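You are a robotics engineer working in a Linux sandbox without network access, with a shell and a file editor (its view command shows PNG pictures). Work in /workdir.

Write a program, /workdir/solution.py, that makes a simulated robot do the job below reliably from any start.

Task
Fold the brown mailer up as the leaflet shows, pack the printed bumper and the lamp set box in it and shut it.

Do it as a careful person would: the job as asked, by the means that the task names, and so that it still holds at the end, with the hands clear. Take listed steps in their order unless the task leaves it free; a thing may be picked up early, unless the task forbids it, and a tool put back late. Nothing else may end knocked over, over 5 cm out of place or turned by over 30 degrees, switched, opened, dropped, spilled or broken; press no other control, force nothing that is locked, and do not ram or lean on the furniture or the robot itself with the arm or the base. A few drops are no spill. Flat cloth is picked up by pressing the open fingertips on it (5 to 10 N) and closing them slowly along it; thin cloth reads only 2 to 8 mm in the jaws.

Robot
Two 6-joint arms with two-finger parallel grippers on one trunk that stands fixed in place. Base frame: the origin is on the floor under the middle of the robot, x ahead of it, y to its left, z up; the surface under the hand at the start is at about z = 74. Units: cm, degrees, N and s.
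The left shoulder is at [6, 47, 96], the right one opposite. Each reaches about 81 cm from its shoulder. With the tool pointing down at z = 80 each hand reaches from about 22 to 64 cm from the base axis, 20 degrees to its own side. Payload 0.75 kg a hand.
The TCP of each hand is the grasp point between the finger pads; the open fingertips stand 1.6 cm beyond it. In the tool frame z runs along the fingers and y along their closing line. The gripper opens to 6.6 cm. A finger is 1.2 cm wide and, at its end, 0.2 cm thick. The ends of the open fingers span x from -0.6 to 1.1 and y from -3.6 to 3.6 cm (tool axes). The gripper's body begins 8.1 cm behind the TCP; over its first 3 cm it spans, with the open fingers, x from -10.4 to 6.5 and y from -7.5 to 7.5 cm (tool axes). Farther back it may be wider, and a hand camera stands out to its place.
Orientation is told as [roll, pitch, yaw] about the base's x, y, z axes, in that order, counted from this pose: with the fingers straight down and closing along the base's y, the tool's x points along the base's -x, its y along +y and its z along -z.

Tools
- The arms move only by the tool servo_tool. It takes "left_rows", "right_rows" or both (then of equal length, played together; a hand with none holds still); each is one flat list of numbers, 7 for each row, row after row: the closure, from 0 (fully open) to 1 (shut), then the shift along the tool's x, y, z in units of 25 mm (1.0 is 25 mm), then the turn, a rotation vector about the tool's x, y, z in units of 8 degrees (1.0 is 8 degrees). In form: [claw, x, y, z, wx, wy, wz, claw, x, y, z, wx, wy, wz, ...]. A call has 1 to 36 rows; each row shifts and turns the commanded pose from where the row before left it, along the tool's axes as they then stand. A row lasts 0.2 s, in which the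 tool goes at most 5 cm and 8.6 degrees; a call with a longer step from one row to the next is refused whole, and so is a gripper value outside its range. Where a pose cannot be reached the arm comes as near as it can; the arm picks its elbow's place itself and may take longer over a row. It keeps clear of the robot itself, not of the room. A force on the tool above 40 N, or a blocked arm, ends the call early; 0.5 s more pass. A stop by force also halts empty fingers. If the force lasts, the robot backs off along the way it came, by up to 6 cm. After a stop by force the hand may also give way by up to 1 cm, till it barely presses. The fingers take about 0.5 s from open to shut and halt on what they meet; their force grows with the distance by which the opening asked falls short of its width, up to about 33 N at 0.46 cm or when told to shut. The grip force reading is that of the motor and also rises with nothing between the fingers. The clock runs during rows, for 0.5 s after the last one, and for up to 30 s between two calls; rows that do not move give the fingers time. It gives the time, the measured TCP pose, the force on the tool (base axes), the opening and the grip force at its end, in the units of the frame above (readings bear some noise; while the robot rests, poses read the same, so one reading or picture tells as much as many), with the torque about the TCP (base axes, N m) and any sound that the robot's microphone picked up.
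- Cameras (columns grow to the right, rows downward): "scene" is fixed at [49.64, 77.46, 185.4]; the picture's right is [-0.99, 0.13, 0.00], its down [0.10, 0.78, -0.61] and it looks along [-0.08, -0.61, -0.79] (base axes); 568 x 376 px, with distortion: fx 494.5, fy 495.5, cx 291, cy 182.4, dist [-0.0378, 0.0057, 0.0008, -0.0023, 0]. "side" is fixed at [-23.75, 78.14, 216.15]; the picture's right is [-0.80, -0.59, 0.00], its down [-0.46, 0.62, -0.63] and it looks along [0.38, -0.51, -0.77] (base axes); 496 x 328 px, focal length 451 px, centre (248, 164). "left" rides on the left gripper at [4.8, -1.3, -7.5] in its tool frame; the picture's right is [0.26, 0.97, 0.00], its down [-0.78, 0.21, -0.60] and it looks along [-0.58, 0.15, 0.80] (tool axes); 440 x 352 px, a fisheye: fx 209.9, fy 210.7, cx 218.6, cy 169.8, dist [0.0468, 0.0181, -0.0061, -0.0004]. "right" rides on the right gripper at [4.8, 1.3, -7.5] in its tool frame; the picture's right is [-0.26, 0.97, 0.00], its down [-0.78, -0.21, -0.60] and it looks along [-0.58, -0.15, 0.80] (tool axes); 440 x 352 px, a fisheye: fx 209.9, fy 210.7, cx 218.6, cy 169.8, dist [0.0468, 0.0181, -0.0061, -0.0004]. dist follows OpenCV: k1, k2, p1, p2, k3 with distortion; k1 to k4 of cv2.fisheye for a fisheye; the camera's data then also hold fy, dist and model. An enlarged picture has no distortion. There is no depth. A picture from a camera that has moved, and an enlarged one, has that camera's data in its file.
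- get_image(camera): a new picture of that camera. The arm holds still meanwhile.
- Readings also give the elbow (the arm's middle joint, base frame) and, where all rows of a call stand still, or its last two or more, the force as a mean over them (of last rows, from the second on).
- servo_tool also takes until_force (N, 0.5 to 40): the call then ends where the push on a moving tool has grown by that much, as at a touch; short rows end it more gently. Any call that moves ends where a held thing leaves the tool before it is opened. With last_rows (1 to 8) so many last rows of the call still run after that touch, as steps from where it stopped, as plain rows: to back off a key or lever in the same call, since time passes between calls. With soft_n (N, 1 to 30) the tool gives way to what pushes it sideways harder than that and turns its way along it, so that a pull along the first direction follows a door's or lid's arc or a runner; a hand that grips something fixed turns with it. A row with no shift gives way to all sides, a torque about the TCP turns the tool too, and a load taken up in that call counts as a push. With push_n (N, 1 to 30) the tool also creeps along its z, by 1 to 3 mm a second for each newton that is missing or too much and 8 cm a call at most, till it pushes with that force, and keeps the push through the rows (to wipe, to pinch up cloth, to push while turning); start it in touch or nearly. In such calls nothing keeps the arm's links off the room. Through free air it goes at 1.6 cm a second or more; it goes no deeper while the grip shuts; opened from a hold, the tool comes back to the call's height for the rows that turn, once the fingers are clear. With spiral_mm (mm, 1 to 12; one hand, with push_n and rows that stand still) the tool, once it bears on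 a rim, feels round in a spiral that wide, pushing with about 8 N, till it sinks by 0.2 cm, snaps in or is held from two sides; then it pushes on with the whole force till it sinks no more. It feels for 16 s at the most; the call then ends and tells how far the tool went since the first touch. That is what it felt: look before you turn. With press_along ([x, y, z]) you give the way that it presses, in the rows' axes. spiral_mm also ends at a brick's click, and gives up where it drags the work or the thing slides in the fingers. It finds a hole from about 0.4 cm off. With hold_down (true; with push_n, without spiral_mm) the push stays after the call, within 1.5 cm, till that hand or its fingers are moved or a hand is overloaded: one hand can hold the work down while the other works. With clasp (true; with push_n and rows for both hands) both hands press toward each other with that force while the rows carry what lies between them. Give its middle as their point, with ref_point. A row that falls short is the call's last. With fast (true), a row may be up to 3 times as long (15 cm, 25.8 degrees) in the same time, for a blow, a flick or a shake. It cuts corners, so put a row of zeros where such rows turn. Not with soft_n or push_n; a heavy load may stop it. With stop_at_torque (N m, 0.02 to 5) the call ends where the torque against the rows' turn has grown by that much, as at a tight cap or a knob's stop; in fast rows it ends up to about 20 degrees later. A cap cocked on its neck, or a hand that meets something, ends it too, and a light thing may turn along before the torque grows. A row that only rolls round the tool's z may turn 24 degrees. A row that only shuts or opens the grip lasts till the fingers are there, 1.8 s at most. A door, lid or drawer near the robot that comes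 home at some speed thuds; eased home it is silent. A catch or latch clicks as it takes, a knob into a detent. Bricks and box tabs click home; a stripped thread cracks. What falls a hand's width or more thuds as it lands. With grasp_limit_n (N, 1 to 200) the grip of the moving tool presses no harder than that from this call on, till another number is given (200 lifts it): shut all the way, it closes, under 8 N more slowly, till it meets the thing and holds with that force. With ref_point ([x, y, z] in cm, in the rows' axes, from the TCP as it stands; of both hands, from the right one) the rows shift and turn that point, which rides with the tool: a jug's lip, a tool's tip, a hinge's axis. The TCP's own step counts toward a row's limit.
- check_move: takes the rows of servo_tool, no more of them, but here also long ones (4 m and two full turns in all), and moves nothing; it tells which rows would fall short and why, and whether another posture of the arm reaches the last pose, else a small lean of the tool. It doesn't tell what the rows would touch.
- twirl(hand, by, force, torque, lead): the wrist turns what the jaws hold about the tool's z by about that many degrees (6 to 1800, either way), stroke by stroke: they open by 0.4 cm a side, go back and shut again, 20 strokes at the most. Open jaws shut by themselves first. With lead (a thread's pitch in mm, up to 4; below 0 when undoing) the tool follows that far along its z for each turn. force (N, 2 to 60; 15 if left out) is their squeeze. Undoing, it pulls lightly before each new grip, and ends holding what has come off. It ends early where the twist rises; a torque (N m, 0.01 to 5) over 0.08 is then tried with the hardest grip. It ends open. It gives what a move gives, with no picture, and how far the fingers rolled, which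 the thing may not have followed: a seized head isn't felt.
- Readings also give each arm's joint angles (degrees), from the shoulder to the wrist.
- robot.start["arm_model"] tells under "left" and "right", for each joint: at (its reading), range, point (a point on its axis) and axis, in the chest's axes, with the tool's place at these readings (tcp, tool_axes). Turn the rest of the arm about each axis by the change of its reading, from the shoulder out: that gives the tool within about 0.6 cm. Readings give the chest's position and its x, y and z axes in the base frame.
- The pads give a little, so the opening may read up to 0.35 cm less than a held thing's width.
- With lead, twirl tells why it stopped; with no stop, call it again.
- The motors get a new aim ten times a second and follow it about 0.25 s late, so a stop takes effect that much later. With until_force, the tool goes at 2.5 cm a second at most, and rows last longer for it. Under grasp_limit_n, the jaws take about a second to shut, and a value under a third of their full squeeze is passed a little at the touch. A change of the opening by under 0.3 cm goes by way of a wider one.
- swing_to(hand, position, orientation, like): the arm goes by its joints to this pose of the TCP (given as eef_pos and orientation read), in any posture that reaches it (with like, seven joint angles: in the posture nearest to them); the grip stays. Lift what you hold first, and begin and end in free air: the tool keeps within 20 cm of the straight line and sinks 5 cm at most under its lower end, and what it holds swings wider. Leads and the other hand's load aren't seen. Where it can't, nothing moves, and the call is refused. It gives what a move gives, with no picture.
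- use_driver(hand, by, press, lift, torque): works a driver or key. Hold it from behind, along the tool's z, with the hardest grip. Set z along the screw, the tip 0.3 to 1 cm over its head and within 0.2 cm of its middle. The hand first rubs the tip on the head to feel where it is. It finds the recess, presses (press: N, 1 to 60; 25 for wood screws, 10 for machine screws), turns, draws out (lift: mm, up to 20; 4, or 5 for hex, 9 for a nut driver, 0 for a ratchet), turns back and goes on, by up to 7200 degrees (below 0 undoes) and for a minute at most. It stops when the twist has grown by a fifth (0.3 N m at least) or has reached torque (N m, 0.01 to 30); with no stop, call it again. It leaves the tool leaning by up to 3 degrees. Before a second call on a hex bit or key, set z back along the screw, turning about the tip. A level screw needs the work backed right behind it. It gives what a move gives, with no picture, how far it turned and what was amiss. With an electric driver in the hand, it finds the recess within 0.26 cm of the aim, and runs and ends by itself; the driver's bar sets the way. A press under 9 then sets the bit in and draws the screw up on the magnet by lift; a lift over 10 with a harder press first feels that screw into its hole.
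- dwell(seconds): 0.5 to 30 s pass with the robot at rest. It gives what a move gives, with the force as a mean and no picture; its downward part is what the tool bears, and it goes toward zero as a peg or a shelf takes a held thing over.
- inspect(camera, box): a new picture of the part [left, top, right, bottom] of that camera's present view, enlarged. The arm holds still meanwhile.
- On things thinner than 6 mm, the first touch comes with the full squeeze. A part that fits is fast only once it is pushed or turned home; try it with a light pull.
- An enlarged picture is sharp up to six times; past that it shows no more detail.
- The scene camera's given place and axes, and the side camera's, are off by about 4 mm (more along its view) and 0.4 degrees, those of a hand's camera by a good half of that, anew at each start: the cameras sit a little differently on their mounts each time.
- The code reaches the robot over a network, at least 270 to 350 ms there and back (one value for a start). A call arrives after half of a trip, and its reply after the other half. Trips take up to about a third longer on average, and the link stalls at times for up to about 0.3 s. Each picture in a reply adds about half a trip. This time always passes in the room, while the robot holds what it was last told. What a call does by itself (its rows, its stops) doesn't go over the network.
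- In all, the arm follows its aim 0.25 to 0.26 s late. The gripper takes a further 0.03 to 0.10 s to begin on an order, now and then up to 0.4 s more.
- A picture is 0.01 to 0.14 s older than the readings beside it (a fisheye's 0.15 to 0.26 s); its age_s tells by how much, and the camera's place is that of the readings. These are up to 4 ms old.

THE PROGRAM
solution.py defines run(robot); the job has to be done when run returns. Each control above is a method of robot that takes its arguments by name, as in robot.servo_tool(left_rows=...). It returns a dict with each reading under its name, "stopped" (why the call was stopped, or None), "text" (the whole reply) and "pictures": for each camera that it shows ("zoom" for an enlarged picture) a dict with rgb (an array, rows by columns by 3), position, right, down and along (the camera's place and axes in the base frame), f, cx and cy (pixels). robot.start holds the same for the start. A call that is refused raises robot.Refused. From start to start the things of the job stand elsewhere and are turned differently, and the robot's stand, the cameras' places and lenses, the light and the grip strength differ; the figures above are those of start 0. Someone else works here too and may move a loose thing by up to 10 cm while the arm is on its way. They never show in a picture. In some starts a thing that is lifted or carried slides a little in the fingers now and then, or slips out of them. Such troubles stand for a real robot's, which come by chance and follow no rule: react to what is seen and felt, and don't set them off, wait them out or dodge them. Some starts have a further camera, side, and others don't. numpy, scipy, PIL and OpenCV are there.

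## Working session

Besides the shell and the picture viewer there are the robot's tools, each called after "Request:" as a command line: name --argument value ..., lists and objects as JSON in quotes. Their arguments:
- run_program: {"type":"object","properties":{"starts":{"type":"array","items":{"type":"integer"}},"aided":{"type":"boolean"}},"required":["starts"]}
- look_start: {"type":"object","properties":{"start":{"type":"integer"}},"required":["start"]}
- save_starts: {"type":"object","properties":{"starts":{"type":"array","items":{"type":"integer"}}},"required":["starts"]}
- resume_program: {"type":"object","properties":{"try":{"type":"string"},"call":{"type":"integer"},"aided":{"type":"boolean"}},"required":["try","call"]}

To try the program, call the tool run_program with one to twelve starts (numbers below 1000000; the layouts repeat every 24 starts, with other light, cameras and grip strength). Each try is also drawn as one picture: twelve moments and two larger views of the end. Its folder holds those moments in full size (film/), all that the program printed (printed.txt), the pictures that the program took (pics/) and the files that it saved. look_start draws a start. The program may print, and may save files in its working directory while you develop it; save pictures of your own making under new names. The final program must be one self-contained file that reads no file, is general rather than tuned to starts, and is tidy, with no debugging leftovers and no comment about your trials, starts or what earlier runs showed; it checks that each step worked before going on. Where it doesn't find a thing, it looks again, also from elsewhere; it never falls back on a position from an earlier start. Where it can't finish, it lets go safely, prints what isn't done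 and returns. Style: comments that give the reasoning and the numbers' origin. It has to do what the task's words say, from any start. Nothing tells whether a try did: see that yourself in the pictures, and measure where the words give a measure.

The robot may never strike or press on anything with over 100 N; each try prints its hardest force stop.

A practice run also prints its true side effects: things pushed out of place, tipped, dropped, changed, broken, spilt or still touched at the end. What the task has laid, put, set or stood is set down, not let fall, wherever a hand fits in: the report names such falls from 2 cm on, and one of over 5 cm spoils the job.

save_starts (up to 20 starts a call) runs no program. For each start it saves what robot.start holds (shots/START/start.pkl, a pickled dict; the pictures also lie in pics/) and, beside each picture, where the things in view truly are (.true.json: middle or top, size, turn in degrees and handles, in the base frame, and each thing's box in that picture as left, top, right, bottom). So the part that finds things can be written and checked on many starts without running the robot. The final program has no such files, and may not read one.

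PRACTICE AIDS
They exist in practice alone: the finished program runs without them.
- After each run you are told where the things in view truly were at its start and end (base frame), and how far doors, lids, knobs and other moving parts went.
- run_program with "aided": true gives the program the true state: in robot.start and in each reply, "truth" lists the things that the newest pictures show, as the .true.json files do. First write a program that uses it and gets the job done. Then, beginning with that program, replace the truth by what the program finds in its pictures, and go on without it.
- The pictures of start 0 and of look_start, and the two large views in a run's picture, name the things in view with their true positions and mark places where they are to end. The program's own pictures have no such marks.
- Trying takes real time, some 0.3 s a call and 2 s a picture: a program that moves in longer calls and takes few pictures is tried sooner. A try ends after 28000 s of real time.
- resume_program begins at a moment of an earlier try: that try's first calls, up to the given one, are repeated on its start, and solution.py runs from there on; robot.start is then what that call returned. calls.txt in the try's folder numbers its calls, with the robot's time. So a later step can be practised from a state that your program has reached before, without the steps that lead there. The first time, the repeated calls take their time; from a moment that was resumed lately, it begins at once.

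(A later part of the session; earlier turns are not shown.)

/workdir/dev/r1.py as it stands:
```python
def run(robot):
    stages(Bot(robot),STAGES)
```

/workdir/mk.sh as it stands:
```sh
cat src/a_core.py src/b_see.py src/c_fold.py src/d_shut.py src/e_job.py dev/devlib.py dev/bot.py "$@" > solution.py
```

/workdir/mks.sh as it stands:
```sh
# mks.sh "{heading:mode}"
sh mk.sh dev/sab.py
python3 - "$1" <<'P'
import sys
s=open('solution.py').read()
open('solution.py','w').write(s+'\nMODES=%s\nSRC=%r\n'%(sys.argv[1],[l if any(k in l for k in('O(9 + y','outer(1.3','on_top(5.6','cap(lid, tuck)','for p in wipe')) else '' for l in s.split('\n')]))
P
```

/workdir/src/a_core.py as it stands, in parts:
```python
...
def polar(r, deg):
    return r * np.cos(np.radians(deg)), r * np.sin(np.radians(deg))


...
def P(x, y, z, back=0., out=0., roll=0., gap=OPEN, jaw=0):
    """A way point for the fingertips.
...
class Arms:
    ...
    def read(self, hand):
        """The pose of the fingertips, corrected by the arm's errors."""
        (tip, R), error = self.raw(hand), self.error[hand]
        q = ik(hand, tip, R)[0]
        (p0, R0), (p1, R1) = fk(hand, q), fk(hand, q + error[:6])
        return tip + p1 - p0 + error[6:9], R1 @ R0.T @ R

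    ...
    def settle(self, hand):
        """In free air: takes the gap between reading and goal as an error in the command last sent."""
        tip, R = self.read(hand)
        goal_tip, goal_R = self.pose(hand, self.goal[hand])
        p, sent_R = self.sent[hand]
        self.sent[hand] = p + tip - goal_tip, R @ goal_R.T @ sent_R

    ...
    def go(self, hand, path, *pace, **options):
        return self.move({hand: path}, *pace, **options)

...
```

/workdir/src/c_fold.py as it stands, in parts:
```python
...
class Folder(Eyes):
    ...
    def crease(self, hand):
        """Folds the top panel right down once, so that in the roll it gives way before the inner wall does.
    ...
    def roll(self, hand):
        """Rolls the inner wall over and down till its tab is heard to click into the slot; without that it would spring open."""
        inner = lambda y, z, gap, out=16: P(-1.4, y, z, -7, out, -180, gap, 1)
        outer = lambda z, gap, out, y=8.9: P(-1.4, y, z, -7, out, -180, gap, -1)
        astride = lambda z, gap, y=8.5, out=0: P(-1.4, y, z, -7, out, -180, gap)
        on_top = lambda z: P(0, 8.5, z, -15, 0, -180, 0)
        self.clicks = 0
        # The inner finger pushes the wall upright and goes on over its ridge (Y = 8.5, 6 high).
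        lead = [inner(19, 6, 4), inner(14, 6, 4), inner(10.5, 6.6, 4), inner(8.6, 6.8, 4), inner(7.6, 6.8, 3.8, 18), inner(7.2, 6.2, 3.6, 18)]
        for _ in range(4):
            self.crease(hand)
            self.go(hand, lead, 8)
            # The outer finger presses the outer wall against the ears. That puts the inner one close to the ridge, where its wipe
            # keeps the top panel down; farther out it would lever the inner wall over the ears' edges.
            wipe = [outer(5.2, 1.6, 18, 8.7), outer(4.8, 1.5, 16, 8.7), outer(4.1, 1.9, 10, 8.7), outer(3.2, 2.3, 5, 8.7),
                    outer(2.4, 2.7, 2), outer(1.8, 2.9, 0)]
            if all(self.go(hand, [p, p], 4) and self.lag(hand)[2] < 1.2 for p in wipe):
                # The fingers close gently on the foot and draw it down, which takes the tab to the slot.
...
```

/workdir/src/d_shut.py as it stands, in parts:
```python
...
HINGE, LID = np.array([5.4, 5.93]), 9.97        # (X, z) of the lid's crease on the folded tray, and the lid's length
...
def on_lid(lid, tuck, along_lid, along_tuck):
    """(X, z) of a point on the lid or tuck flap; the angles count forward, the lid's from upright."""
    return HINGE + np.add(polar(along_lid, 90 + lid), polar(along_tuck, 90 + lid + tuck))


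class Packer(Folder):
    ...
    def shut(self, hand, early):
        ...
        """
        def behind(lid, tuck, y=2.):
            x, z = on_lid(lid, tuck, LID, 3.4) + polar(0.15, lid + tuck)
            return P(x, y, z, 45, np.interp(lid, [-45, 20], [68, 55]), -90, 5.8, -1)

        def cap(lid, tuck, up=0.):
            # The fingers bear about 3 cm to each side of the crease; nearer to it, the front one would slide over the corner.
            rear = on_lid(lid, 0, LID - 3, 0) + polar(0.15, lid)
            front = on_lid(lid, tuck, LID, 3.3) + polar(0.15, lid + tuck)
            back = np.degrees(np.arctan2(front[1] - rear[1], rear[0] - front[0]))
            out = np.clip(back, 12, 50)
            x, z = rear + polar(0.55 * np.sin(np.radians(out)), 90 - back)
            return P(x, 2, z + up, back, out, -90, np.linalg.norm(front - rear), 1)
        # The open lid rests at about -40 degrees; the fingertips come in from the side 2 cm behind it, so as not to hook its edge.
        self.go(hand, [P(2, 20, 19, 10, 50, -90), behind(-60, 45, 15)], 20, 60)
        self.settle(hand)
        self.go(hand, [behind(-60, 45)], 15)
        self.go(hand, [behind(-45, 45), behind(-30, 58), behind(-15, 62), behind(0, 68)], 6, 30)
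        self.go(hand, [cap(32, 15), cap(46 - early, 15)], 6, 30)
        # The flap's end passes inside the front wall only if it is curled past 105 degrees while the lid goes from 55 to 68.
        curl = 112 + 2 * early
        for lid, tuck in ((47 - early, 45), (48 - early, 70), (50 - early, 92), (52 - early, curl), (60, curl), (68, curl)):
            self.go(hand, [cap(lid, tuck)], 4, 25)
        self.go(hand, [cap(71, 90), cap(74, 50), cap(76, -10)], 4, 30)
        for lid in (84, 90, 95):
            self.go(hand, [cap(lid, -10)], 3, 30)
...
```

```bash
cd /workdir && python3 - <<'E'
s=open('src/d_shut.py').read()
s=s.replace('''        # The open lid rests at about -40 degrees; the fingertips come in from the side 2 cm behind it, so as not to hook its edge.
        self.go(hand, [P(2, 20, 19, 10, 50, -90), behind(-60, 45, 15)], 20, 60)
        self.settle(hand)
        self.go(hand, [behind(-60, 45)], 15)
''','''        # The open lid reaches to X = 13; the fingertips come in from the side 2 cm behind that, so as not to hook its edge.
        entry = lambda y: P(15, y, 15.6, 20, 68, -90, 3, -1)
        self.go(hand, [P(2, 20, 19, 10, 50, -90), entry(15)], 20, 60)
        self.settle(hand)
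        self.go(hand, [entry(2)], 15)
''')
s=s.replace('''        def behind(lid, tuck, y=2.):
            x, z = on_lid(lid, tuck, LID, 3.4) + polar(0.15, lid + tuck)
            return P(x, y, z,''','''        def behind(lid, tuck):
            x, z = on_lid(lid, tuck, LID, 3.4) + polar(0.15, lid + tuck)
            return P(x, 2, z,''')
open('src/d_shut.py','w').write(s)
s=open('src/c_fold.py').read()
s=s.replace('''        lead = [inner(19, 6, 4), inner(14, 6, 4), inner(10.5, 6.6, 4), inner(8.6, 6.8, 4), inner(7.6, 6.8, 3.8, 18), inner(7.2, 6.2, 3.6, 18)]
''','''        lead = [inner(y, z, 4) for y, z in ((19, 6), (14, 6), (10.5, 6.6), (8.6, 6.8), (7.6, 6.8))] + [inner(7.2, 6.2, 3.6)]
''').replace("inner = lambda y, z, gap, out=16: P(-1.4, y, z, -7, out, -180, gap, 1)","inner = lambda y, z, gap: P(-1.4, y, z, -7, 17, -180, gap, 1)")
open('src/c_fold.py','w').write(s)
E
awk 'length>140' src/*.py; sh mk.sh dev/r1.py && python3 dev/mock.py 6 2>&1 | tail -20; grep "crease\|shut:\|press_home" /tmp/mock/log.txt | cut -c1-150 | head -40
```

```text
221 roll:16   HH 2.0 cam/rail@0/2
209 crease:8 |r -0.9,-17.3,4.3 e-0.9,-0.4,-0.4 F-0,-0,-0 w3.00 |box 0.0,0.0 0
210 crease:10 |r 0.3,-7.6,6.6 e0.3,0.5,0.4 F-0,-0,-0 w3.00 |box 0.0,0.0 0
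211 crease:12 |r 0.7,-8.2,4.5 e0.7,0.2,0.4 F-0,-0,-0 w1.70 |box 0.0,0.0 0
213 crease:14 |r 0.7,-16.9,7.6 e0.7,0.1,1.6 F-0,-0,-0 w3.00 |box 0.0,0.0 0
214 crease:15 |r -2.4,-20.9,14.0 e0.4,0.1,1.5 F-0,-0,-0 w3.00 |box 0.0,0.0 0
263 crease:8 |l -0.7,17.2,4.4 e-0.7,0.3,-0.3 F0,0,1 w3.00 |box 0.0,0.0 0
264 crease:10 |l 0.2,7.7,6.5 e0.2,-0.4,0.3 F0,0,1 w3.00 |box 0.0,0.0 0
265 crease:12 |l 0.5,8.2,4.3 e0.5,-0.2,0.3 F0,0,1 w1.70 |box 0.0,0.0 0
267 crease:14 |l 0.5,17.0,7.5 e0.5,0.0,1.5 F0,0,1 w3.00 |box 0.0,0.0 0
268 crease:15 |l -2.5,20.9,13.9 e0.3,-0.1,1.4 F0,0,1 w3.00 |box 0.0,0.0 0
383 shut:19 |l 16.4,15.0,13.5 e0.0,-0.0,-1.6 F0,0,1 w3.00 |box 0.0,0.0 0
384 shut:21 |l 16.2,1.7,14.7 e-0.2,-0.3,-0.4 F0,0,1 w3.00 |box 0.0,0.0 0
385 shut:22 |l 4.0,1.8,16.4 e-0.4,-0.2,1.1 F0,0,1 w5.80 |box 0.0,0.0 0
386 shut:23 |l -1.8,1.6,14.5 e0.1,-0.4,1.5 F0,0,1 w6.29 |box 0.0,0.0 0
387 shut:27 |l -2.2,1.5,13.5 e0.1,-0.5,1.6 F0,0,1 w5.94 |box 0.0,0.0 0
388 shut:27 |l -2.5,1.8,12.2 e-0.2,-0.2,1.1 F0,0,1 w5.34 |box 0.0,0.0 0
389 shut:27 |l -2.3,1.8,11.4 e-0.2,-0.2,1.2 F0,0,1 w4.60 |box 0.0,0.0 0
390 shut:27 |l -2.0,1.8,10.9 e-0.2,-0.2,1.2 F0,0,1 w3.78 |box 0.0,0.0 0
391 shut:27 |l -2.7,2.2,7.7 e-0.4,0.2,-1.0 F0,0,1 w3.78 |box 0.0,0.0 0
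392 shut:27 |l -2.9,2.5,6.7 e-0.3,0.5,-0.9 F0,0,1 w3.78 |box 0.0,0.0 0
393 shut:28 |l -4.3,2.0,8.5 e-0.1,0.0,-0.4 F0,0,1 w6.25 |box 0.0,0.0 0
394 shut:30 |l -4.6,1.8,7.0 e-0.1,-0.2,-0.5 F0,0,1 w6.25 |box 0.0,0.0 0
395 shut:30 |l -4.8,1.8,7.6 e-0.1,-0.2,1.1 F0,0,1 w6.25 |box 0.0,0.0 0
396 shut:30 |l -4.8,1.8,6.7 e-0.1,-0.2,1.1 F0,0,1 w6.25 |box 0.0,0.0 0
398 shut:32 |l -4.6,2.1,6.7 e-0.0,0.1,-0.5 F0,0,1 w6.25 |box 0.0,0.0 0
399 shut:33 |l -4.4,1.8,13.7 e0.3,-0.2,1.6 F0,0,1 w6.25 |box 0.0,0.0 0
400 is_shut:2 |l -0.0,20.0,14.0 e-0.0,0.0,1.0 F0,0,1 w6.60 |box 0.0,0.0 0
405 press_home:3 |l -3.3,-0.0,10.5 e-0.3,-0.0,-0.5 F0,0,1 w0.00 |box 0.0,0.0 0
406 press_home:6 |l -3.8,0.2,4.5 e-0.3,0.2,-0.5 F0,0,1 w0.00 |box 0.0,0.0 0
408 press_home:9 |l -2.6,-0.3,8.7 e0.6,-0.3,2.2 F0,0,1 w0.00 |box 0.0,0.0 0
409 press_home:10 |l -2.4,-0.1,13.2 e0.6,-0.1,2.2 F0,0,1 w0.00 |box 0.0,0.0 0
411 is_shut:2 |l 0.2,20.1,14.1 e0.2,0.1,1.1 F0,0,1 w6.60 |box 0.0,0.0 0
```

```bash
cd /workdir
sh mks.sh "{-6:'wD',8:'Wd',-3:'wW',5:'Wds'}" && python3 dev/mock.py 6 2>&1 | tail
```

```text
211 roll:16   HH 2.0 cam/rail@0/2
212 roll:16   HH 2.0 cam/rail@0/2
```

Request:
run_program --starts '[0,11,40,19,9,38,30,32,45,46]' --aided true

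```text
start 0: the program ran to its end; ended at 1007 s after 482 calls; force stops 1, the hardest at 40 N; side effects: none; picture: runs/072_start0/film.png
truly, at the start (base frame, cm): brown mailer middle [40.6, -0.1, 74.1], turned -122.0 degrees; printed bumper middle [41.0, 29.3, 74.8], turned 50.0 degrees; brown mailer inside top [40.9, -0.3, 74.3], turned -122.0 degrees; lamp set box middle [45.5, -32.8, 74.9], turned -176.0 degrees; brown mailer right back ear middle [41.6, -13.4, 74.1], turned to 0.0 degrees (shut 90.0, open 0.0); brown mailer right wall top middle [32.7, -12.8, 74.1], turned to -0.0 degrees (shut 90.0, open 0.0); brown mailer right inner wall middle [31.0, -15.5, 74.1], turned to -0.0 degrees (shut 90.0, open 0.0); brown mailer right outer wall middle [34.4, -10.0, 74.1], turned to -0.0 degrees (shut 90.0, open 0.0); brown mailer right lid wing middle [49.0, -16.8, 74.1], turned to 0.0 degrees (shut 90.0, open 0.0); brown mailer right front ear middle [28.2, -5.0, 74.1], turned to -0.0 degrees (shut 90.0, open 0.0); brown mailer back wall middle [47.4, -4.3, 74.1], turned to -0.0 degrees (shut 90.0, open 0.0); brown mailer lid middle [54.1, -8.5, 74.1], turned to -0.0 degrees (shut 90.0, open 0.0); brown mailer left front ear middle [39.5, 13.2, 74.1], turned to -0.0 degrees (shut 90.0, open 0.0); brown mailer front wall middle [33.8, 4.2, 74.1], turned to 0.0 degrees (shut 90.0, open 0.0); brown mailer tuck flap middle [60.5, -12.4, 74.1], turned to -0.0 degrees (shut 90.0, open 0.0); brown mailer left outer wall middle [46.8, 9.9, 74.1], turned to -0.0 degrees (shut 90.0, open 0.0)
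truly, at the end (base frame, cm): brown mailer middle [37.6, -0.6, 74.1], turned -89.0 degrees; printed bumper middle [35.9, -0.4, 75.1], turned -93.0 degrees; brown mailer inside top [38.0, -0.6, 74.3], turned -89.0 degrees; lamp set box middle [39.7, -3.1, 75.2], turned -84.0 degrees; brown mailer left wall top middle [37.4, 7.9, 80.0], turned to 79.1 degrees (shut 90.0, open 0.0); brown mailer left outer wall middle [37.4, 8.2, 77.1], turned to 89.6 degrees (shut 90.0, open 0.0); brown mailer right wall top middle [37.8, -9.1, 80.0], turned to 79.7 degrees (shut 90.0, open 0.0); brown mailer left inner wall middle [37.4, 7.5, 77.3], turned to 100.0 degrees (shut 90.0, open 0.0); brown mailer left lid wing middle [37.5, 7.0, 77.6], turned to 93.2 degrees (shut 90.0, open 0.0); brown mailer right front ear middle [34.8, -9.2, 76.9], turned to 89.4 degrees (shut 90.0, open 0.0); brown mailer right outer wall middle [37.8, -9.5, 77.1], turned to 89.6 degrees (shut 90.0, open 0.0); brown mailer right inner wall middle [37.8, -8.8, 77.3], turned to 99.4 degrees (shut 90.0, open 0.0); brown mailer right lid wing middle [37.8, -8.0, 77.6], turned to 99.9 degrees (shut 90.0, open 0.0); brown mailer lid middle [37.6, -0.6, 79.7], turned to 91.3 degrees (shut 90.0, open 0.0); brown mailer tuck flap middle [32.7, -0.7, 76.9], turned to 88.2 degrees (shut 90.0, open 0.0); brown mailer front wall middle [32.4, -0.7, 77.0], turned to 89.0 degrees (shut 90.0, open 0.0)
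truly, parts that move: brown mailer right back ear turns from 90 (shut) to 0 (open) degrees: 0 at the start, -26.6 to 172 on the way, 89.5 at the end; brown mailer right wall top turns from 90 (shut) to 0 (open) degrees: -0 at the start, -2.8 to 90.3 on the way, 79.7 at the end; brown mailer right inner wall turns from 90 (shut) to 0 (open) degrees: -0 at the start, -0 to 104.8 on the way, 99.4 at the end; brown mailer right outer wall turns from 90 (shut) to 0 (open) degrees: -0 at the start, -18.8 to 91.4 on the way, 89.6 at the end; brown mailer right lid wing turns from 90 (shut) to 0 (open) degrees: 0 at the start, 0 to 172 on the way, 99.9 at the end; brown mailer right front ear turns from 90 (shut) to 0 (open) degrees: -0 at the start, -7.6 to 172 on the way, 89.4 at the end; brown mailer back wall turns from 90 (shut) to 0 (open) degrees: -0 at the start, -0.1 to 147.3 on the way, 91.3 at the end; brown mailer lid turns from 90 (shut) to 0 (open) degrees: -0 at the start, -54.3 to 91.4 on the way, 91.3 at the end

start 11: the program ran to its end; ended at 954 s after 446 calls; force stops 2, the hardest at 40 N; side effects: none; picture: runs/072_start11/film.png
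truly, at the start (base frame, cm): brown mailer middle [32.3, 1.4, 74.1], turned -124.0 degrees; printed bumper middle [27.7, 26.2, 74.8], turned 129.0 degrees; brown mailer inside top [32.6, 1.2, 74.3], turned -124.0 degrees; lamp set box middle [44.2, -27.2, 74.9], turned -113.0 degrees; brown mailer left wall top middle [40.6, 13.9, 74.1], turned to -0.0 degrees (shut 90.0, open 0.0); brown mailer left outer wall middle [38.8, 11.2, 74.1], turned to -0.0 degrees (shut 90.0, open 0.0); brown mailer left inner wall middle [42.4, 16.5, 74.1], turned to -0.0 degrees (shut 90.0, open 0.0); brown mailer left front ear middle [31.7, 14.7, 74.1], turned to -0.0 degrees (shut 90.0, open 0.0); brown mailer left back ear middle [44.8, 6.0, 74.1], turned to 0.0 degrees (shut 90.0, open 0.0); brown mailer front wall middle [25.6, 5.9, 74.1], turned to 0.0 degrees (shut 90.0, open 0.0); brown mailer back wall middle [39.0, -3.1, 74.1], turned to -0.0 degrees (shut 90.0, open 0.0); brown mailer left lid wing middle [51.0, 0.7, 74.1], turned to 0.0 degrees (shut 90.0, open 0.0); brown mailer right back ear middle [32.9, -11.9, 74.1], turned to 0.0 degrees (shut 90.0, open 0.0); brown mailer lid middle [45.5, -7.4, 74.1], turned to -0.0 degrees (shut 90.0, open 0.0); brown mailer right lid wing middle [40.1, -15.6, 74.1], turned to 0.0 degrees (shut 90.0, open 0.0); brown mailer right outer wall middle [25.8, -8.4, 74.1], turned to -0.0 degrees (shut 90.0, open 0.0)
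truly, at the end (base frame, cm): brown mailer middle [42.5, 1.0, 74.1], turned -91.0 degrees; printed bumper middle [52.6, 23.0, 74.9], turned 90.0 degrees; brown mailer inside top [42.9, 1.0, 74.3], turned -91.0 degrees; lamp set box middle [53.3, -22.7, 74.9], turned -89.0 degrees; brown mailer front wall middle [37.2, 1.1, 77.0], turned to 87.3 degrees (shut 90.0, open 0.0); brown mailer left wall top middle [42.7, 13.7, 78.8], turned to 36.1 degrees (shut 90.0, open 0.0); brown mailer right wall top middle [42.4, -7.5, 80.0], turned to 87.5 degrees (shut 90.0, open 0.0); brown mailer left inner wall middle [42.7, 11.2, 80.3], turned to 71.7 degrees (shut 90.0, open 0.0); brown mailer lid middle [47.7, 0.9, 84.9], turned to -0.0 degrees (shut 90.0, open 0.0); brown mailer right front ear middle [39.4, -7.5, 77.0], turned to 89.4 degrees (shut 90.0, open 0.0); brown mailer left lid wing middle [47.8, 10.7, 85.0], turned to 0.3 degrees (shut 90.0, open 0.0); brown mailer right inner wall middle [42.4, -7.2, 77.2], turned to 91.8 degrees (shut 90.0, open 0.0); brown mailer right outer wall middle [42.4, -7.9, 77.1], turned to 89.5 degrees (shut 90.0, open 0.0); brown mailer tuck flap middle [47.7, 0.9, 92.5], turned to -0.0 degrees (shut 90.0, open 0.0); brown mailer right lid wing middle [47.5, -8.9, 85.0], turned to 0.9 degrees (shut 90.0, open 0.0); brown mailer left outer wall middle [42.7, 11.8, 76.3], turned to 48.4 degrees (shut 90.0, open 0.0)
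truly, parts that move: brown mailer left wall top turns from 90 (shut) to 0 (open) degrees: -0 at the start, -2.8 to 67.2 on the way, 36.1 at the end; brown mailer left outer wall turns from 90 (shut) to 0 (open) degrees: -0 at the start, -0 to 91.2 on the way, 48.4 at the end; brown mailer left inner wall turns from 90 (shut) to 0 (open) degrees: -0 at the start, -0 to 120.7 on the way, 71.7 at the end; brown mailer left front ear turns from 90 (shut) to 0 (open) degrees: -0 at the start, -37.4 to 172 on the way, 86.5 at the end; brown mailer left back ear turns from 90 (shut) to 0 (open) degrees: 0 at the start, -74.6 to 172 on the way, 89.1 at the end; brown mailer front wall turns from 90 (shut) to 0 (open) degrees: 0 at the start, 0 to 139.6 on the way, 87.3 at the end; brown mailer back wall turns from 90 (shut) to 0 (open) degrees: -0 at the start, -0 to 148.1 on the way, 90.1 at the end; brown mailer left lid wing turns from 90 (shut) to 0 (open) degrees: 0 at the start, 0 to 0.4 on the way, 0.3 at the end

start 40: the program ran to its end; ended at 976 s after 469 calls; force stops 0; side effects: none; picture: runs/072_start40/film.png
truly, at the start (base frame, cm): brown mailer middle [35.7, -4.7, 74.1], turned -77.0 degrees; printed bumper middle [40.4, 25.1, 74.8], turned 143.0 degrees; brown mailer inside top [36.1, -4.6, 74.3], turned -77.0 degrees; lamp set box middle [45.6, -32.2, 74.9], turned -17.0 degrees; brown mailer left outer wall middle [33.0, 6.8, 74.1], turned to -0.0 degrees (shut 90.0, open 0.0); brown mailer left wall top middle [32.3, 9.9, 74.1], turned to -0.0 degrees (shut 90.0, open 0.0); brown mailer left inner wall middle [31.6, 13.0, 74.1], turned to -0.0 degrees (shut 90.0, open 0.0); brown mailer left back ear middle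 [41.0, 7.6, 74.1], turned to 0.0 degrees (shut 90.0, open 0.0); brown mailer left front ear middle [25.6, 4.0, 74.1], turned to -0.0 degrees (shut 90.0, open 0.0); brown mailer back wall middle [43.6, -2.8, 74.1], turned to -0.0 degrees (shut 90.0, open 0.0); brown mailer left lid wing middle [49.0, 8.5, 74.1], turned to 0.0 degrees (shut 90.0, open 0.0); brown mailer right front ear middle [30.4, -16.9, 74.1], turned to -0.0 degrees (shut 90.0, open 0.0); brown mailer front wall middle [27.9, -6.5, 74.1], turned to 0.0 degrees (shut 90.0, open 0.0); brown mailer right outer wall middle [38.4, -16.1, 74.1], turned to -0.0 degrees (shut 90.0, open 0.0); brown mailer right wall top middle [39.1, -19.3, 74.1], turned to -0.0 degrees (shut 90.0, open 0.0); brown mailer right inner wall middle [39.8, -22.3, 74.1], turned to -0.0 degrees (shut 90.0, open 0.0)
truly, at the end (base frame, cm): brown mailer middle [38.2, -0.9, 74.1], turned -89.0 degrees; printed bumper middle [36.7, -0.7, 75.1], turned 87.0 degrees; brown mailer inside top [38.6, -0.9, 74.3], turned -89.0 degrees; lamp set box middle [40.1, -3.7, 75.2], turned 86.0 degrees; brown mailer left wall top middle [38.0, 7.6, 80.0], turned to 87.2 degrees (shut 90.0, open 0.0); brown mailer left outer wall middle [38.0, 8.0, 77.1], turned to 89.5 degrees (shut 90.0, open 0.0); brown mailer left inner wall middle [38.0, 7.3, 77.2], turned to 92.1 degrees (shut 90.0, open 0.0); brown mailer left lid wing middle [38.1, 6.7, 77.6], turned to 92.1 degrees (shut 90.0, open 0.0); brown mailer right wall top middle [38.3, -9.4, 80.0], turned to 82.5 degrees (shut 90.0, open 0.0); brown mailer right front ear middle [35.4, -9.4, 76.9], turned to 90.0 degrees (shut 90.0, open 0.0); brown mailer right outer wall middle [38.3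, -9.7, 77.1], turned to 89.6 degrees (shut 90.0, open 0.0); brown mailer right inner wall middle [38.3, -9.0, 77.2], turned to 96.8 degrees (shut 90.0, open 0.0); brown mailer right lid wing middle [38.4, -8.4, 77.6], turned to 95.1 degrees (shut 90.0, open 0.0); brown mailer lid middle [38.2, -0.9, 79.7], turned to 91.3 degrees (shut 90.0, open 0.0); brown mailer back wall middle [43.2, -0.8, 77.1], turned to 91.3 degrees (shut 90.0, open 0.0); brown mailer tuck flap middle [33.3, -1.0, 76.9], turned to 88.2 degrees (shut 90.0, open 0.0)
truly, parts that move: brown mailer left outer wall turns from 90 (shut) to 0 (open) degrees: -0 at the start, -0.1 to 91.2 on the way, 89.5 at the end; brown mailer left wall top turns from 90 (shut) to 0 (open) degrees: -0 at the start, -1.4 to 96.1 on the way, 87.2 at the end; brown mailer left inner wall turns from 90 (shut) to 0 (open) degrees: -0 at the start, -0.5 to 108.6 on the way, 92.1 at the end; brown mailer left back ear turns from 90 (shut) to 0 (open) degrees: 0 at the start, -75.6 to 172 on the way, 89.6 at the end; brown mailer left front ear turns from 90 (shut) to 0 (open) degrees: -0 at the start, -39.2 to 172 on the way, 89.5 at the end; brown mailer back wall turns from 90 (shut) to 0 (open) degrees: -0 at the start, -0.2 to 149 on the way, 91.3 at the end; brown mailer left lid wing turns from 90 (shut) to 0 (open) degrees: 0 at the start, 0 to 172 on the way, 92.1 at the end; brown mailer right front ear turns from 90 (shut) to 0 (open) degrees: -0 at the start, -7.5 to 172 on the way, 90 at the end

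start 19: the program ran to its end; ended at 950 s after 446 calls; force stops 0; side effects: none; picture: runs/072_start19/film.png
truly, at the start (base frame, cm): brown mailer middle [46.2, 12.6, 74.1], turned -176.0 degrees; printed bumper middle [43.4, 37.0, 74.8], turned 115.0 degrees; brown mailer inside top [46.2, 12.2, 74.3], turned -176.0 degrees; lamp set box middle [57.8, -23.7, 74.9], turned -38.0 degrees; brown mailer right lid wing middle [37.5, -4.1, 74.1], turned to 0.0 degrees (shut 90.0, open 0.0); brown mailer right back ear middle [36.0, 3.9, 74.1], turned to 0.0 degrees (shut 90.0, open 0.0); brown mailer tuck flap middle [47.8, -10.8, 74.1], turned to -0.0 degrees (shut 90.0, open 0.0); brown mailer lid middle [47.3, -3.3, 74.1], turned to -0.0 degrees (shut 90.0, open 0.0); brown mailer back wall middle [46.7, 4.5, 74.1], turned to -0.0 degrees (shut 90.0, open 0.0); brown mailer right outer wall middle [34.4, 11.7, 74.1], turned to -0.0 degrees (shut 90.0, open 0.0); brown mailer right wall top middle [31.2, 11.5, 74.1], turned to -0.0 degrees (shut 90.0, open 0.0); brown mailer right inner wall middle [28.1, 11.3, 74.1], turned to -0.0 degrees (shut 90.0, open 0.0); brown mailer left lid wing middle [57.1, -2.7, 74.1], turned to 0.0 degrees (shut 90.0, open 0.0); brown mailer right front ear middle [34.9, 19.7, 74.1], turned to -0.0 degrees (shut 90.0, open 0.0); brown mailer left back ear middle [57.4, 5.4, 74.1], turned to 0.0 degrees (shut 90.0, open 0.0); brown mailer front wall middle [45.6, 20.6, 74.1], turned to 0.0 degrees (shut 90.0, open 0.0)
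truly, at the end (base frame, cm): brown mailer middle [37.9, -0.4, 74.1], turned -88.0 degrees; printed bumper middle [36.2, -0.8, 75.1], turned 91.0 degrees; lamp set box middle [40.2, -2.4, 75.2], turned 92.0 degrees; brown mailer left wall top middle [37.6, 8.1, 80.0], turned to 78.8 degrees (shut 90.0, open 0.0); brown mailer left outer wall middle [37.6, 8.5, 77.1], turned to 89.6 degrees (shut 90.0, open 0.0); brown mailer right wall top middle [38.1, -8.9, 80.0], turned to 88.6 degrees (shut 90.0, open 0.0); brown mailer left inner wall middle [37.6, 7.8, 77.3], turned to 100.4 degrees (shut 90.0, open 0.0); brown mailer left lid wing middle [37.7, 7.2, 77.6], turned to 93.9 degrees (shut 90.0, open 0.0); brown mailer left front ear middle [34.7, 8.0, 76.9], turned to 89.5 degrees (shut 90.0, open 0.0); brown mailer right outer wall middle [38.1, -9.2, 77.1], turned to 89.5 degrees (shut 90.0, open 0.0); brown mailer right inner wall middle [38.1, -8.5, 77.1], turned to 90.7 degrees (shut 90.0, open 0.0); brown mailer right lid wing middle [38.2, -7.9, 77.6], turned to 94.6 degrees (shut 90.0, open 0.0); brown mailer lid middle [37.9, -0.4, 79.7], turned to 91.3 degrees (shut 90.0, open 0.0); brown mailer back wall middle [42.9, -0.2, 77.1], turned to 91.3 degrees (shut 90.0, open 0.0); brown mailer tuck flap middle [33.0, -0.5, 76.9], turned to 88.2 degrees (shut 90.0, open 0.0); brown mailer front wall middle [32.7, -0.5, 77.0], turned to 89.0 degrees (shut 90.0, open 0.0)
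truly, parts that move: brown mailer right lid wing turns from 90 (shut) to 0 (open) degrees: 0 at the start, 0 to 172 on the way, 94.6 at the end; brown mailer right back ear turns from 90 (shut) to 0 (open) degrees: 0 at the start, -29.3 to 172 on the way, 91.2 at the end; brown mailer tuck flap turns from 90 (shut) to 0 (open) degrees: -0 at the start, -0.2 to 118.3 on the way, 88.2 at the end; brown mailer lid turns from 90 (shut) to 0 (open) degrees: -0 at the start, -66.6 to 91.4 on the way, 91.3 at the end; brown mailer back wall turns from 90 (shut) to 0 (open) degrees: -0 at the start, -0 to 148.6 on the way, 91.3 at the end; brown mailer right outer wall turns from 90 (shut) to 0 (open) degrees: -0 at the start, -12.8 to 91.1 on the way, 89.5 at the end; brown mailer right wall top turns from 90 (shut) to 0 (open) degrees: -0 at the start, -0.5 to 97.1 on the way, 88.6 at the end; brown mailer right inner wall turns from 90 (shut) to 0 (open) degrees: -0 at the start, -0 to 110.5 on the way, 90.7 at the end

start 9: the program ran to its end; ended at 947 s after 448 calls; force stops 0; side effects: none; picture: runs/072_start9/film.png
truly, at the start (base frame, cm): brown mailer middle [37.9, -11.2, 74.1], turned -86.0 degrees; printed bumper middle [49.3, 27.1, 74.8], turned 28.0 degrees; brown mailer inside top [38.3, -11.2, 74.3], turned -86.0 degrees; lamp set box middle [38.9, -43.6, 74.9], turned 179.0 degrees; brown mailer right inner wall middle [39.1, -29.3, 74.1], turned to -0.0 degrees (shut 90.0, open 0.0); brown mailer right wall top middle [38.9, -26.1, 74.1], turned to -0.0 degrees (shut 90.0, open 0.0); brown mailer right outer wall middle [38.7, -22.9, 74.1], turned to -0.0 degrees (shut 90.0, open 0.0); brown mailer right back ear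 middle [46.5, -21.4, 74.1], turned to 0.0 degrees (shut 90.0, open 0.0); brown mailer left front ear middle [29.3, -1.0, 74.1], turned to -0.0 degrees (shut 90.0, open 0.0); brown mailer right lid wing middle [54.5, -19.9, 74.1], turned to 0.0 degrees (shut 90.0, open 0.0); brown mailer right front ear middle [30.7, -22.4, 74.1], turned to -0.0 degrees (shut 90.0, open 0.0); brown mailer left wall top middle [36.9, 3.8, 74.1], turned to -0.0 degrees (shut 90.0, open 0.0); brown mailer left outer wall middle [37.1, 0.5, 74.1], turned to -0.0 degrees (shut 90.0, open 0.0); brown mailer left inner wall middle [36.7, 6.9, 74.1], turned to -0.0 degrees (shut 90.0, open 0.0); brown mailer front wall middle [29.9, -11.7, 74.1], turned to 0.0 degrees (shut 90.0, open 0.0); brown mailer back wall middle [46.0, -10.6, 74.1], turned to -0.0 degrees (shut 90.0, open 0.0)
truly, at the end (base frame, cm): brown mailer middle [37.2, -0.8, 74.1], turned -85.0 degrees; printed bumper middle [35.5, -0.9, 75.1], turned -88.0 degrees; lamp set box middle [39.6, -3.0, 75.2], turned -85.0 degrees; brown mailer left wall top middle [36.5, 7.7, 80.0], turned to 84.7 degrees (shut 90.0, open 0.0); brown mailer left outer wall middle [36.4, 8.0, 77.1], turned to 89.5 degrees (shut 90.0, open 0.0); brown mailer left inner wall middle [36.5, 7.3, 77.2], turned to 94.6 degrees (shut 90.0, open 0.0); brown mailer left lid wing middle [36.6, 6.8, 77.6], turned to 93.1 degrees (shut 90.0, open 0.0); brown mailer right wall top middle [38.0, -9.3, 80.0], turned to 86.2 degrees (shut 90.0, open 0.0); brown mailer right outer wall middle [38.1, -9.6, 77.1], turned to 89.6 degrees (shut 90.0, open 0.0); brown mailer right inner wall middle [38.0, -8.9, 77.2], turned to 93.1 degrees (shut 90.0, open 0.0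); brown mailer lid middle [37.3, -0.8, 79.7], turned to 91.3 degrees (shut 90.0, open 0.0); brown mailer back wall middle [42.3, -0.3, 77.1], turned to 91.3 degrees (shut 90.0, open 0.0); brown mailer tuck flap middle [32.4, -1.2, 76.9], turned to 88.2 degrees (shut 90.0, open 0.0); brown mailer front wall middle [32.1, -1.3, 77.0], turned to 89.0 degrees (shut 90.0, open 0.0); beadlock ring middle [35.5, 37.5, 74.3], turned -90.0 degrees; front rim half middle [45.0, 37.5, 75.3], turned -75.0 degrees
truly, parts that move: brown mailer right inner wall turns from 90 (shut) to 0 (open) degrees: -0 at the start, -0 to 108.6 on the way, 93.1 at the end; brown mailer right wall top turns from 90 (shut) to 0 (open) degrees: -0 at the start, -1.2 to 97.6 on the way, 86.2 at the end; brown mailer right outer wall turns from 90 (shut) to 0 (open) degrees: -0 at the start, -13.4 to 91.4 on the way, 89.6 at the end; brown mailer right back ear turns from 90 (shut) to 0 (open) degrees: 0 at the start, -27.5 to 172 on the way, 90.1 at the end; brown mailer left front ear turns from 90 (shut) to 0 (open) degrees: -0 at the start, -38.9 to 172 on the way, 89.5 at the end; brown mailer right lid wing turns from 90 (shut) to 0 (open) degrees: 0 at the start, 0 to 172 on the way, 89.1 at the end; brown mailer right front ear turns from 90 (shut) to 0 (open) degrees: -0 at the start, -7.7 to 172 on the way, 89.5 at the end; brown mailer left wall top turns from 90 (shut) to 0 (open) degrees: -0 at the start, -1.8 to 95.6 on the way, 84.7 at the end

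start 38: the program ran to its end; ended at 964 s after 453 calls; force stops 0; side effects: none; picture: runs/072_start38/film.png
truly, at the start (base frame, cm): brown mailer middle [35.6, -12.5, 74.1], turned -100.0 degrees; printed bumper middle [40.7, 13.5, 74.8], turned 171.0 degrees; brown mailer inside top [36.0, -12.6, 74.3], turned -100.0 degrees; lamp set box middle [53.9, -33.5, 74.9], turned 38.0 degrees; brown mailer right back ear middle [41.5, -24.5, 74.1], turned to 0.0 degrees (shut 90.0, open 0.0); brown mailer right wall top middle [32.9, -27.3, 74.1], turned to -0.0 degrees (shut 90.0, open 0.0); brown mailer right outer wall middle [33.5, -24.1, 74.1], turned to -0.0 degrees (shut 90.0, open 0.0); brown mailer right inner wall middle [32.4, -30.4, 74.1], turned to -0.0 degrees (shut 90.0, open 0.0); brown mailer left inner wall middle [38.8, 5.3, 74.1], turned to -0.0 degrees (shut 90.0, open 0.0); brown mailer left wall top middle [38.3, 2.2, 74.1], turned to -0.0 degrees (shut 90.0, open 0.0); brown mailer left outer wall middle [37.7, -1.0, 74.1], turned to -0.0 degrees (shut 90.0, open 0.0); brown mailer right lid wing middle [49.6, -25.0, 74.1], turned to 0.0 degrees (shut 90.0, open 0.0); brown mailer left front ear middle [29.7, -0.6, 74.1], turned to -0.0 degrees (shut 90.0, open 0.0); brown mailer right front ear middle [25.9, -21.7, 74.1], turned to -0.0 degrees (shut 90.0, open 0.0); brown mailer back wall middle [43.5, -14.0, 74.1], turned to -0.0 degrees (shut 90.0, open 0.0); brown mailer left back ear middle [45.3, -3.4, 74.1], turned to 0.0 degrees (shut 90.0, open 0.0)
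truly, at the end (base frame, cm): brown mailer middle [37.4, -0.7, 74.1], turned -88.0 degrees; printed bumper middle [35.8, -0.5, 75.1], turned 90.0 degrees; lamp set box middle [39.8, -3.3, 75.2], turned 92.0 degrees; brown mailer left wall top middle [37.1, 7.8, 80.0], turned to 83.3 degrees (shut 90.0, open 0.0); brown mailer left outer wall middle [37.1, 8.2, 77.1], turned to 89.6 degrees (shut 90.0, open 0.0); brown mailer left inner wall middle [37.1, 7.4, 77.2], turned to 95.9 degrees (shut 90.0, open 0.0); brown mailer left lid wing middle [37.2, 6.9, 77.6], turned to 91.9 degrees (shut 90.0, open 0.0); brown mailer right wall top middle [37.7, -9.2, 80.0], turned to 81.8 degrees (shut 90.0, open 0.0); brown mailer right outer wall middle [37.7, -9.5, 77.1], turned to 89.6 degrees (shut 90.0, open 0.0); brown mailer right inner wall middle [37.7, -8.8, 77.2], turned to 97.4 degrees (shut 90.0, open 0.0); brown mailer right lid wing middle [37.8, -8.0, 77.6], turned to 100.0 degrees (shut 90.0, open 0.0); brown mailer lid middle [37.4, -0.7, 79.7], turned to 91.3 degrees (shut 90.0, open 0.0); brown mailer back wall middle [42.5, -0.5, 77.1], turned to 91.3 degrees (shut 90.0, open 0.0); brown mailer tuck flap middle [32.5, -0.9, 76.9], turned to 88.2 degrees (shut 90.0, open 0.0); brown mailer front wall middle [32.2, -0.9, 77.0], turned to 89.0 degrees (shut 90.0, open 0.0); beadlock ring middle [40.5, 37.5, 74.3], turned -90.0 degrees
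truly, parts that move: brown mailer right back ear turns from 90 (shut) to 0 (open) degrees: 0 at the start, -27.8 to 172 on the way, 89.7 at the end; brown mailer right wall top turns from 90 (shut) to 0 (open) degrees: -0 at the start, -1 to 97.9 on the way, 81.8 at the end; brown mailer right outer wall turns from 90 (shut) to 0 (open) degrees: -0 at the start, -9.7 to 90.9 on the way, 89.6 at the end; brown mailer right inner wall turns from 90 (shut) to 0 (open) degrees: -0 at the start, -0 to 112.1 on the way, 97.4 at the end; brown mailer left inner wall turns from 90 (shut) to 0 (open) degrees: -0 at the start, -0 to 108.8 on the way, 95.9 at the end; brown mailer left wall top turns from 90 (shut) to 0 (open) degrees: -0 at the start, -1.1 to 97.7 on the way, 83.3 at the end; brown mailer left outer wall turns from 90 (shut) to 0 (open) degrees: -0 at the start, -0 to 91.2 on the way, 89.6 at the end; brown mailer right lid wing turns from 90 (shut) to 0 (open) degrees: 0 at the start, 0 to 172 on the way, 100 at the end

start 30: the program ran to its end; ended at 961 s after 466 calls; force stops 1, the hardest at 40 N; side effects: none; picture: runs/072_start30/film.png
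truly, at the start (base frame, cm): brown mailer middle [37.9, 1.3, 74.1], turned -96.0 degrees; printed bumper middle [34.1, 37.5, 74.8], turned 142.0 degrees; brown mailer inside top [38.3, 1.3, 74.3], turned -96.0 degrees; lamp set box middle [33.5, -26.6, 74.9], turned -78.0 degrees; brown mailer right outer wall middle [36.7, -10.4, 74.1], turned to -0.0 degrees (shut 90.0, open 0.0); brown mailer right wall top middle [36.3, -13.6, 74.1], turned to -0.0 degrees (shut 90.0, open 0.0); brown mailer right front ear middle [28.9, -8.6, 74.1], turned to -0.0 degrees (shut 90.0, open 0.0); brown mailer right inner wall middle [36.0, -16.7, 74.1], turned to -0.0 degrees (shut 90.0, open 0.0); brown mailer right back ear middle [44.6, -10.2, 74.1], turned to 0.0 degrees (shut 90.0, open 0.0); brown mailer front wall middle [29.9, 2.1, 74.1], turned to 0.0 degrees (shut 90.0, open 0.0); brown mailer left inner wall middle [39.7, 19.3, 74.1], turned to -0.0 degrees (shut 90.0, open 0.0); brown mailer left wall top middle [39.4, 16.2, 74.1], turned to -0.0 degrees (shut 90.0, open 0.0); brown mailer left outer wall middle [39.1, 13.0, 74.1], turned to -0.0 degrees (shut 90.0, open 0.0); brown mailer left front ear middle [31.1, 12.8, 74.1], turned to -0.0 degrees (shut 90.0, open 0.0); brown mailer back wall middle [45.9, 0.5, 74.1], turned to -0.0 degrees (shut 90.0, open 0.0); brown mailer right lid wing middle [52.8, -10.1, 74.1], turned to 0.0 degrees (shut 90.0, open 0.0)
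truly, at the end (base frame, cm): brown mailer middle [37.4, -0.8, 74.1], turned -87.0 degrees; printed bumper middle [35.6, -1.2, 75.1], turned 91.0 degrees; brown mailer inside top [37.8, -0.8, 74.3], turned -87.0 degrees; lamp set box middle [39.3, -2.5, 75.2], turned -89.0 degrees; brown mailer left wall top middle [37.0, 7.7, 80.0], turned to 87.6 degrees (shut 90.0, open 0.0); brown mailer left outer wall middle [36.9, 8.0, 77.1], turned to 89.5 degrees (shut 90.0, open 0.0); brown mailer right wall top middle [37.9, -9.4, 80.0], turned to 82.1 degrees (shut 90.0, open 0.0); brown mailer left inner wall middle [37.0, 7.3, 77.2], turned to 91.7 degrees (shut 90.0, open 0.0); brown mailer left lid wing middle [37.1, 6.8, 77.6], turned to 91.0 degrees (shut 90.0, open 0.0); brown mailer right outer wall middle [37.9, -9.7, 77.1], turned to 89.6 degrees (shut 90.0, open 0.0); brown mailer right inner wall middle [37.9, -9.0, 77.2], turned to 97.2 degrees (shut 90.0, open 0.0); brown mailer right lid wing middle [37.9, -8.5, 77.6], turned to 89.6 degrees (shut 90.0, open 0.0); brown mailer lid middle [37.5, -0.8, 79.7], turned to 91.4 degrees (shut 90.0, open 0.0); brown mailer back wall middle [42.5, -0.6, 77.1], turned to 91.3 degrees (shut 90.0, open 0.0); brown mailer tuck flap middle [32.5, -1.1, 76.9], turned to 88.2 degrees (shut 90.0, open 0.0); brown mailer front wall middle [32.2, -1.1, 77.0], turned to 89.0 degrees (shut 90.0, open 0.0)
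truly, parts that move: brown mailer right outer wall turns from 90 (shut) to 0 (open) degrees: -0 at the start, -5.1 to 90.8 on the way, 89.6 at the end; brown mailer right wall top turns from 90 (shut) to 0 (open) degrees: -0 at the start, -0.7 to 91.9 on the way, 82.1 at the end; brown mailer right front ear turns from 90 (shut) to 0 (open) degrees: -0 at the start, -5.2 to 172 on the way, 89.5 at the end; brown mailer right inner wall turns from 90 (shut) to 0 (open) degrees: -0 at the start, -0.3 to 108.8 on the way, 97.2 at the end; brown mailer right back ear turns from 90 (shut) to 0 (open) degrees: 0 at the start, -17.8 to 172 on the way, 91.1 at the end; brown mailer front wall turns from 90 (shut) to 0 (open) degrees: 0 at the start, -0.1 to 138.5 on the way, 89 at the end; brown mailer left inner wall turns from 90 (shut) to 0 (open) degrees: -0 at the start, -0 to 103.2 on the way, 91.7 at the end; brown mailer left wall top turns from 90 (shut) to 0 (open) degrees: -0 at the start, -0.4 to 90.2 on the way, 87.6 at the end

start 32: the program ran to its end; ended at 999 s after 487 calls; force stops 0; side effects: none; picture: runs/072_start32/film.png
truly, at the start (base frame, cm): brown mailer middle [32.1, 0.4, 74.1], turned -82.0 degrees; printed bumper middle [38.3, 27.6, 74.8], turned -68.0 degrees; brown mailer inside top [32.4, 0.4, 74.3], turned -82.0 degrees; lamp set box middle [27.7, -26.8, 74.9], turned -139.0 degrees; brown mailer left back ear middle [38.4, 12.1, 74.1], turned to 0.0 degrees (shut 90.0, open 0.0); brown mailer left wall top middle [30.0, 15.2, 74.1], turned to -0.0 degrees (shut 90.0, open 0.0); brown mailer left lid wing middle [46.5, 12.3, 74.1], turned to 0.0 degrees (shut 90.0, open 0.0); brown mailer left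 inner wall middle [29.5, 18.3, 74.1], turned to -0.0 degrees (shut 90.0, open 0.0); brown mailer left outer wall middle [30.4, 12.0, 74.1], turned to -0.0 degrees (shut 90.0, open 0.0); brown mailer back wall middle [40.0, 1.5, 74.1], turned to -0.0 degrees (shut 90.0, open 0.0); brown mailer lid middle [47.8, 2.6, 74.1], turned to -0.0 degrees (shut 90.0, open 0.0); brown mailer left front ear middle [22.7, 9.9, 74.1], turned to -0.0 degrees (shut 90.0, open 0.0); brown mailer right wall top middle [34.1, -14.5, 74.1], turned to -0.0 degrees (shut 90.0, open 0.0); brown mailer right inner wall middle [34.6, -17.6, 74.1], turned to -0.0 degrees (shut 90.0, open 0.0); brown mailer right outer wall middle [33.7, -11.3, 74.1], turned to -0.0 degrees (shut 90.0, open 0.0); brown mailer right front ear middle [25.7, -11.4, 74.1], turned to -0.0 degrees (shut 90.0, open 0.0)
truly, at the end (base frame, cm): brown mailer middle [38.1, -0.9, 74.1], turned -89.0 degrees; printed bumper middle [36.5, -1.0, 75.1], turned -92.0 degrees; lamp set box middle [40.6, -3.0, 75.2], turned -86.0 degrees; brown mailer left wall top middle [37.9, 7.6, 80.0], turned to 83.2 degrees (shut 90.0, open 0.0); brown mailer left outer wall middle [37.9, 8.0, 77.1], turned to 89.6 degrees (shut 90.0, open 0.0); brown mailer left inner wall middle [37.9, 7.3, 77.2], turned to 96.1 degrees (shut 90.0, open 0.0); brown mailer left lid wing middle [38.0, 6.7, 77.6], turned to 92.2 degrees (shut 90.0, open 0.0); brown mailer left front ear middle [35.0, 7.6, 76.9], turned to 89.5 degrees (shut 90.0, open 0.0); brown mailer right wall top middle [38.3, -9.4, 80.0], turned to 82.1 degrees (shut 90.0, open 0.0); brown mailer left back ear middle [40.7, 7.7, 76.9], turned to 89.5 degrees (shut 90.0, open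 0.0); brown mailer right front ear middle [35.4, -9.5, 76.9], turned to 89.5 degrees (shut 90.0, open 0.0); brown mailer right outer wall middle [38.3, -9.7, 77.1], turned to 89.6 degrees (shut 90.0, open 0.0); brown mailer right inner wall middle [38.3, -9.0, 77.2], turned to 97.1 degrees (shut 90.0, open 0.0); brown mailer right lid wing middle [38.4, -8.2, 77.6], turned to 99.6 degrees (shut 90.0, open 0.0); brown mailer right back ear middle [41.1, -9.3, 76.9], turned to 89.7 degrees (shut 90.0, open 0.0); brown mailer lid middle [38.1, -0.9, 79.7], turned to 91.3 degrees (shut 90.0, open 0.0)
truly, parts that move: brown mailer left back ear turns from 90 (shut) to 0 (open) degrees: 0 at the start, -74.7 to 172 on the way, 89.5 at the end; brown mailer left wall top turns from 90 (shut) to 0 (open) degrees: -0 at the start, -0 to 97.8 on the way, 83.2 at the end; brown mailer left lid wing turns from 90 (shut) to 0 (open) degrees: 0 at the start, 0 to 172 on the way, 92.2 at the end; brown mailer left inner wall turns from 90 (shut) to 0 (open) degrees: -0 at the start, -0 to 110.7 on the way, 96.1 at the end; brown mailer left outer wall turns from 90 (shut) to 0 (open) degrees: -0 at the start, -0 to 90.6 on the way, 89.6 at the end; brown mailer back wall turns from 90 (shut) to 0 (open) degrees: -0 at the start, -0.1 to 146.7 on the way, 91.3 at the end; brown mailer lid turns from 90 (shut) to 0 (open) degrees: -0 at the start, -57.1 to 91.4 on the way, 91.3 at the end; brown mailer left front ear turns from 90 (shut) to 0 (open) degrees: -0 at the start, -39.3 to 172 on the way, 89.5 at the end

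start 45: the program ran to its end; ended at 914 s after 456 calls; force stops 0; side effects: none; picture: runs/072_start45/film.png
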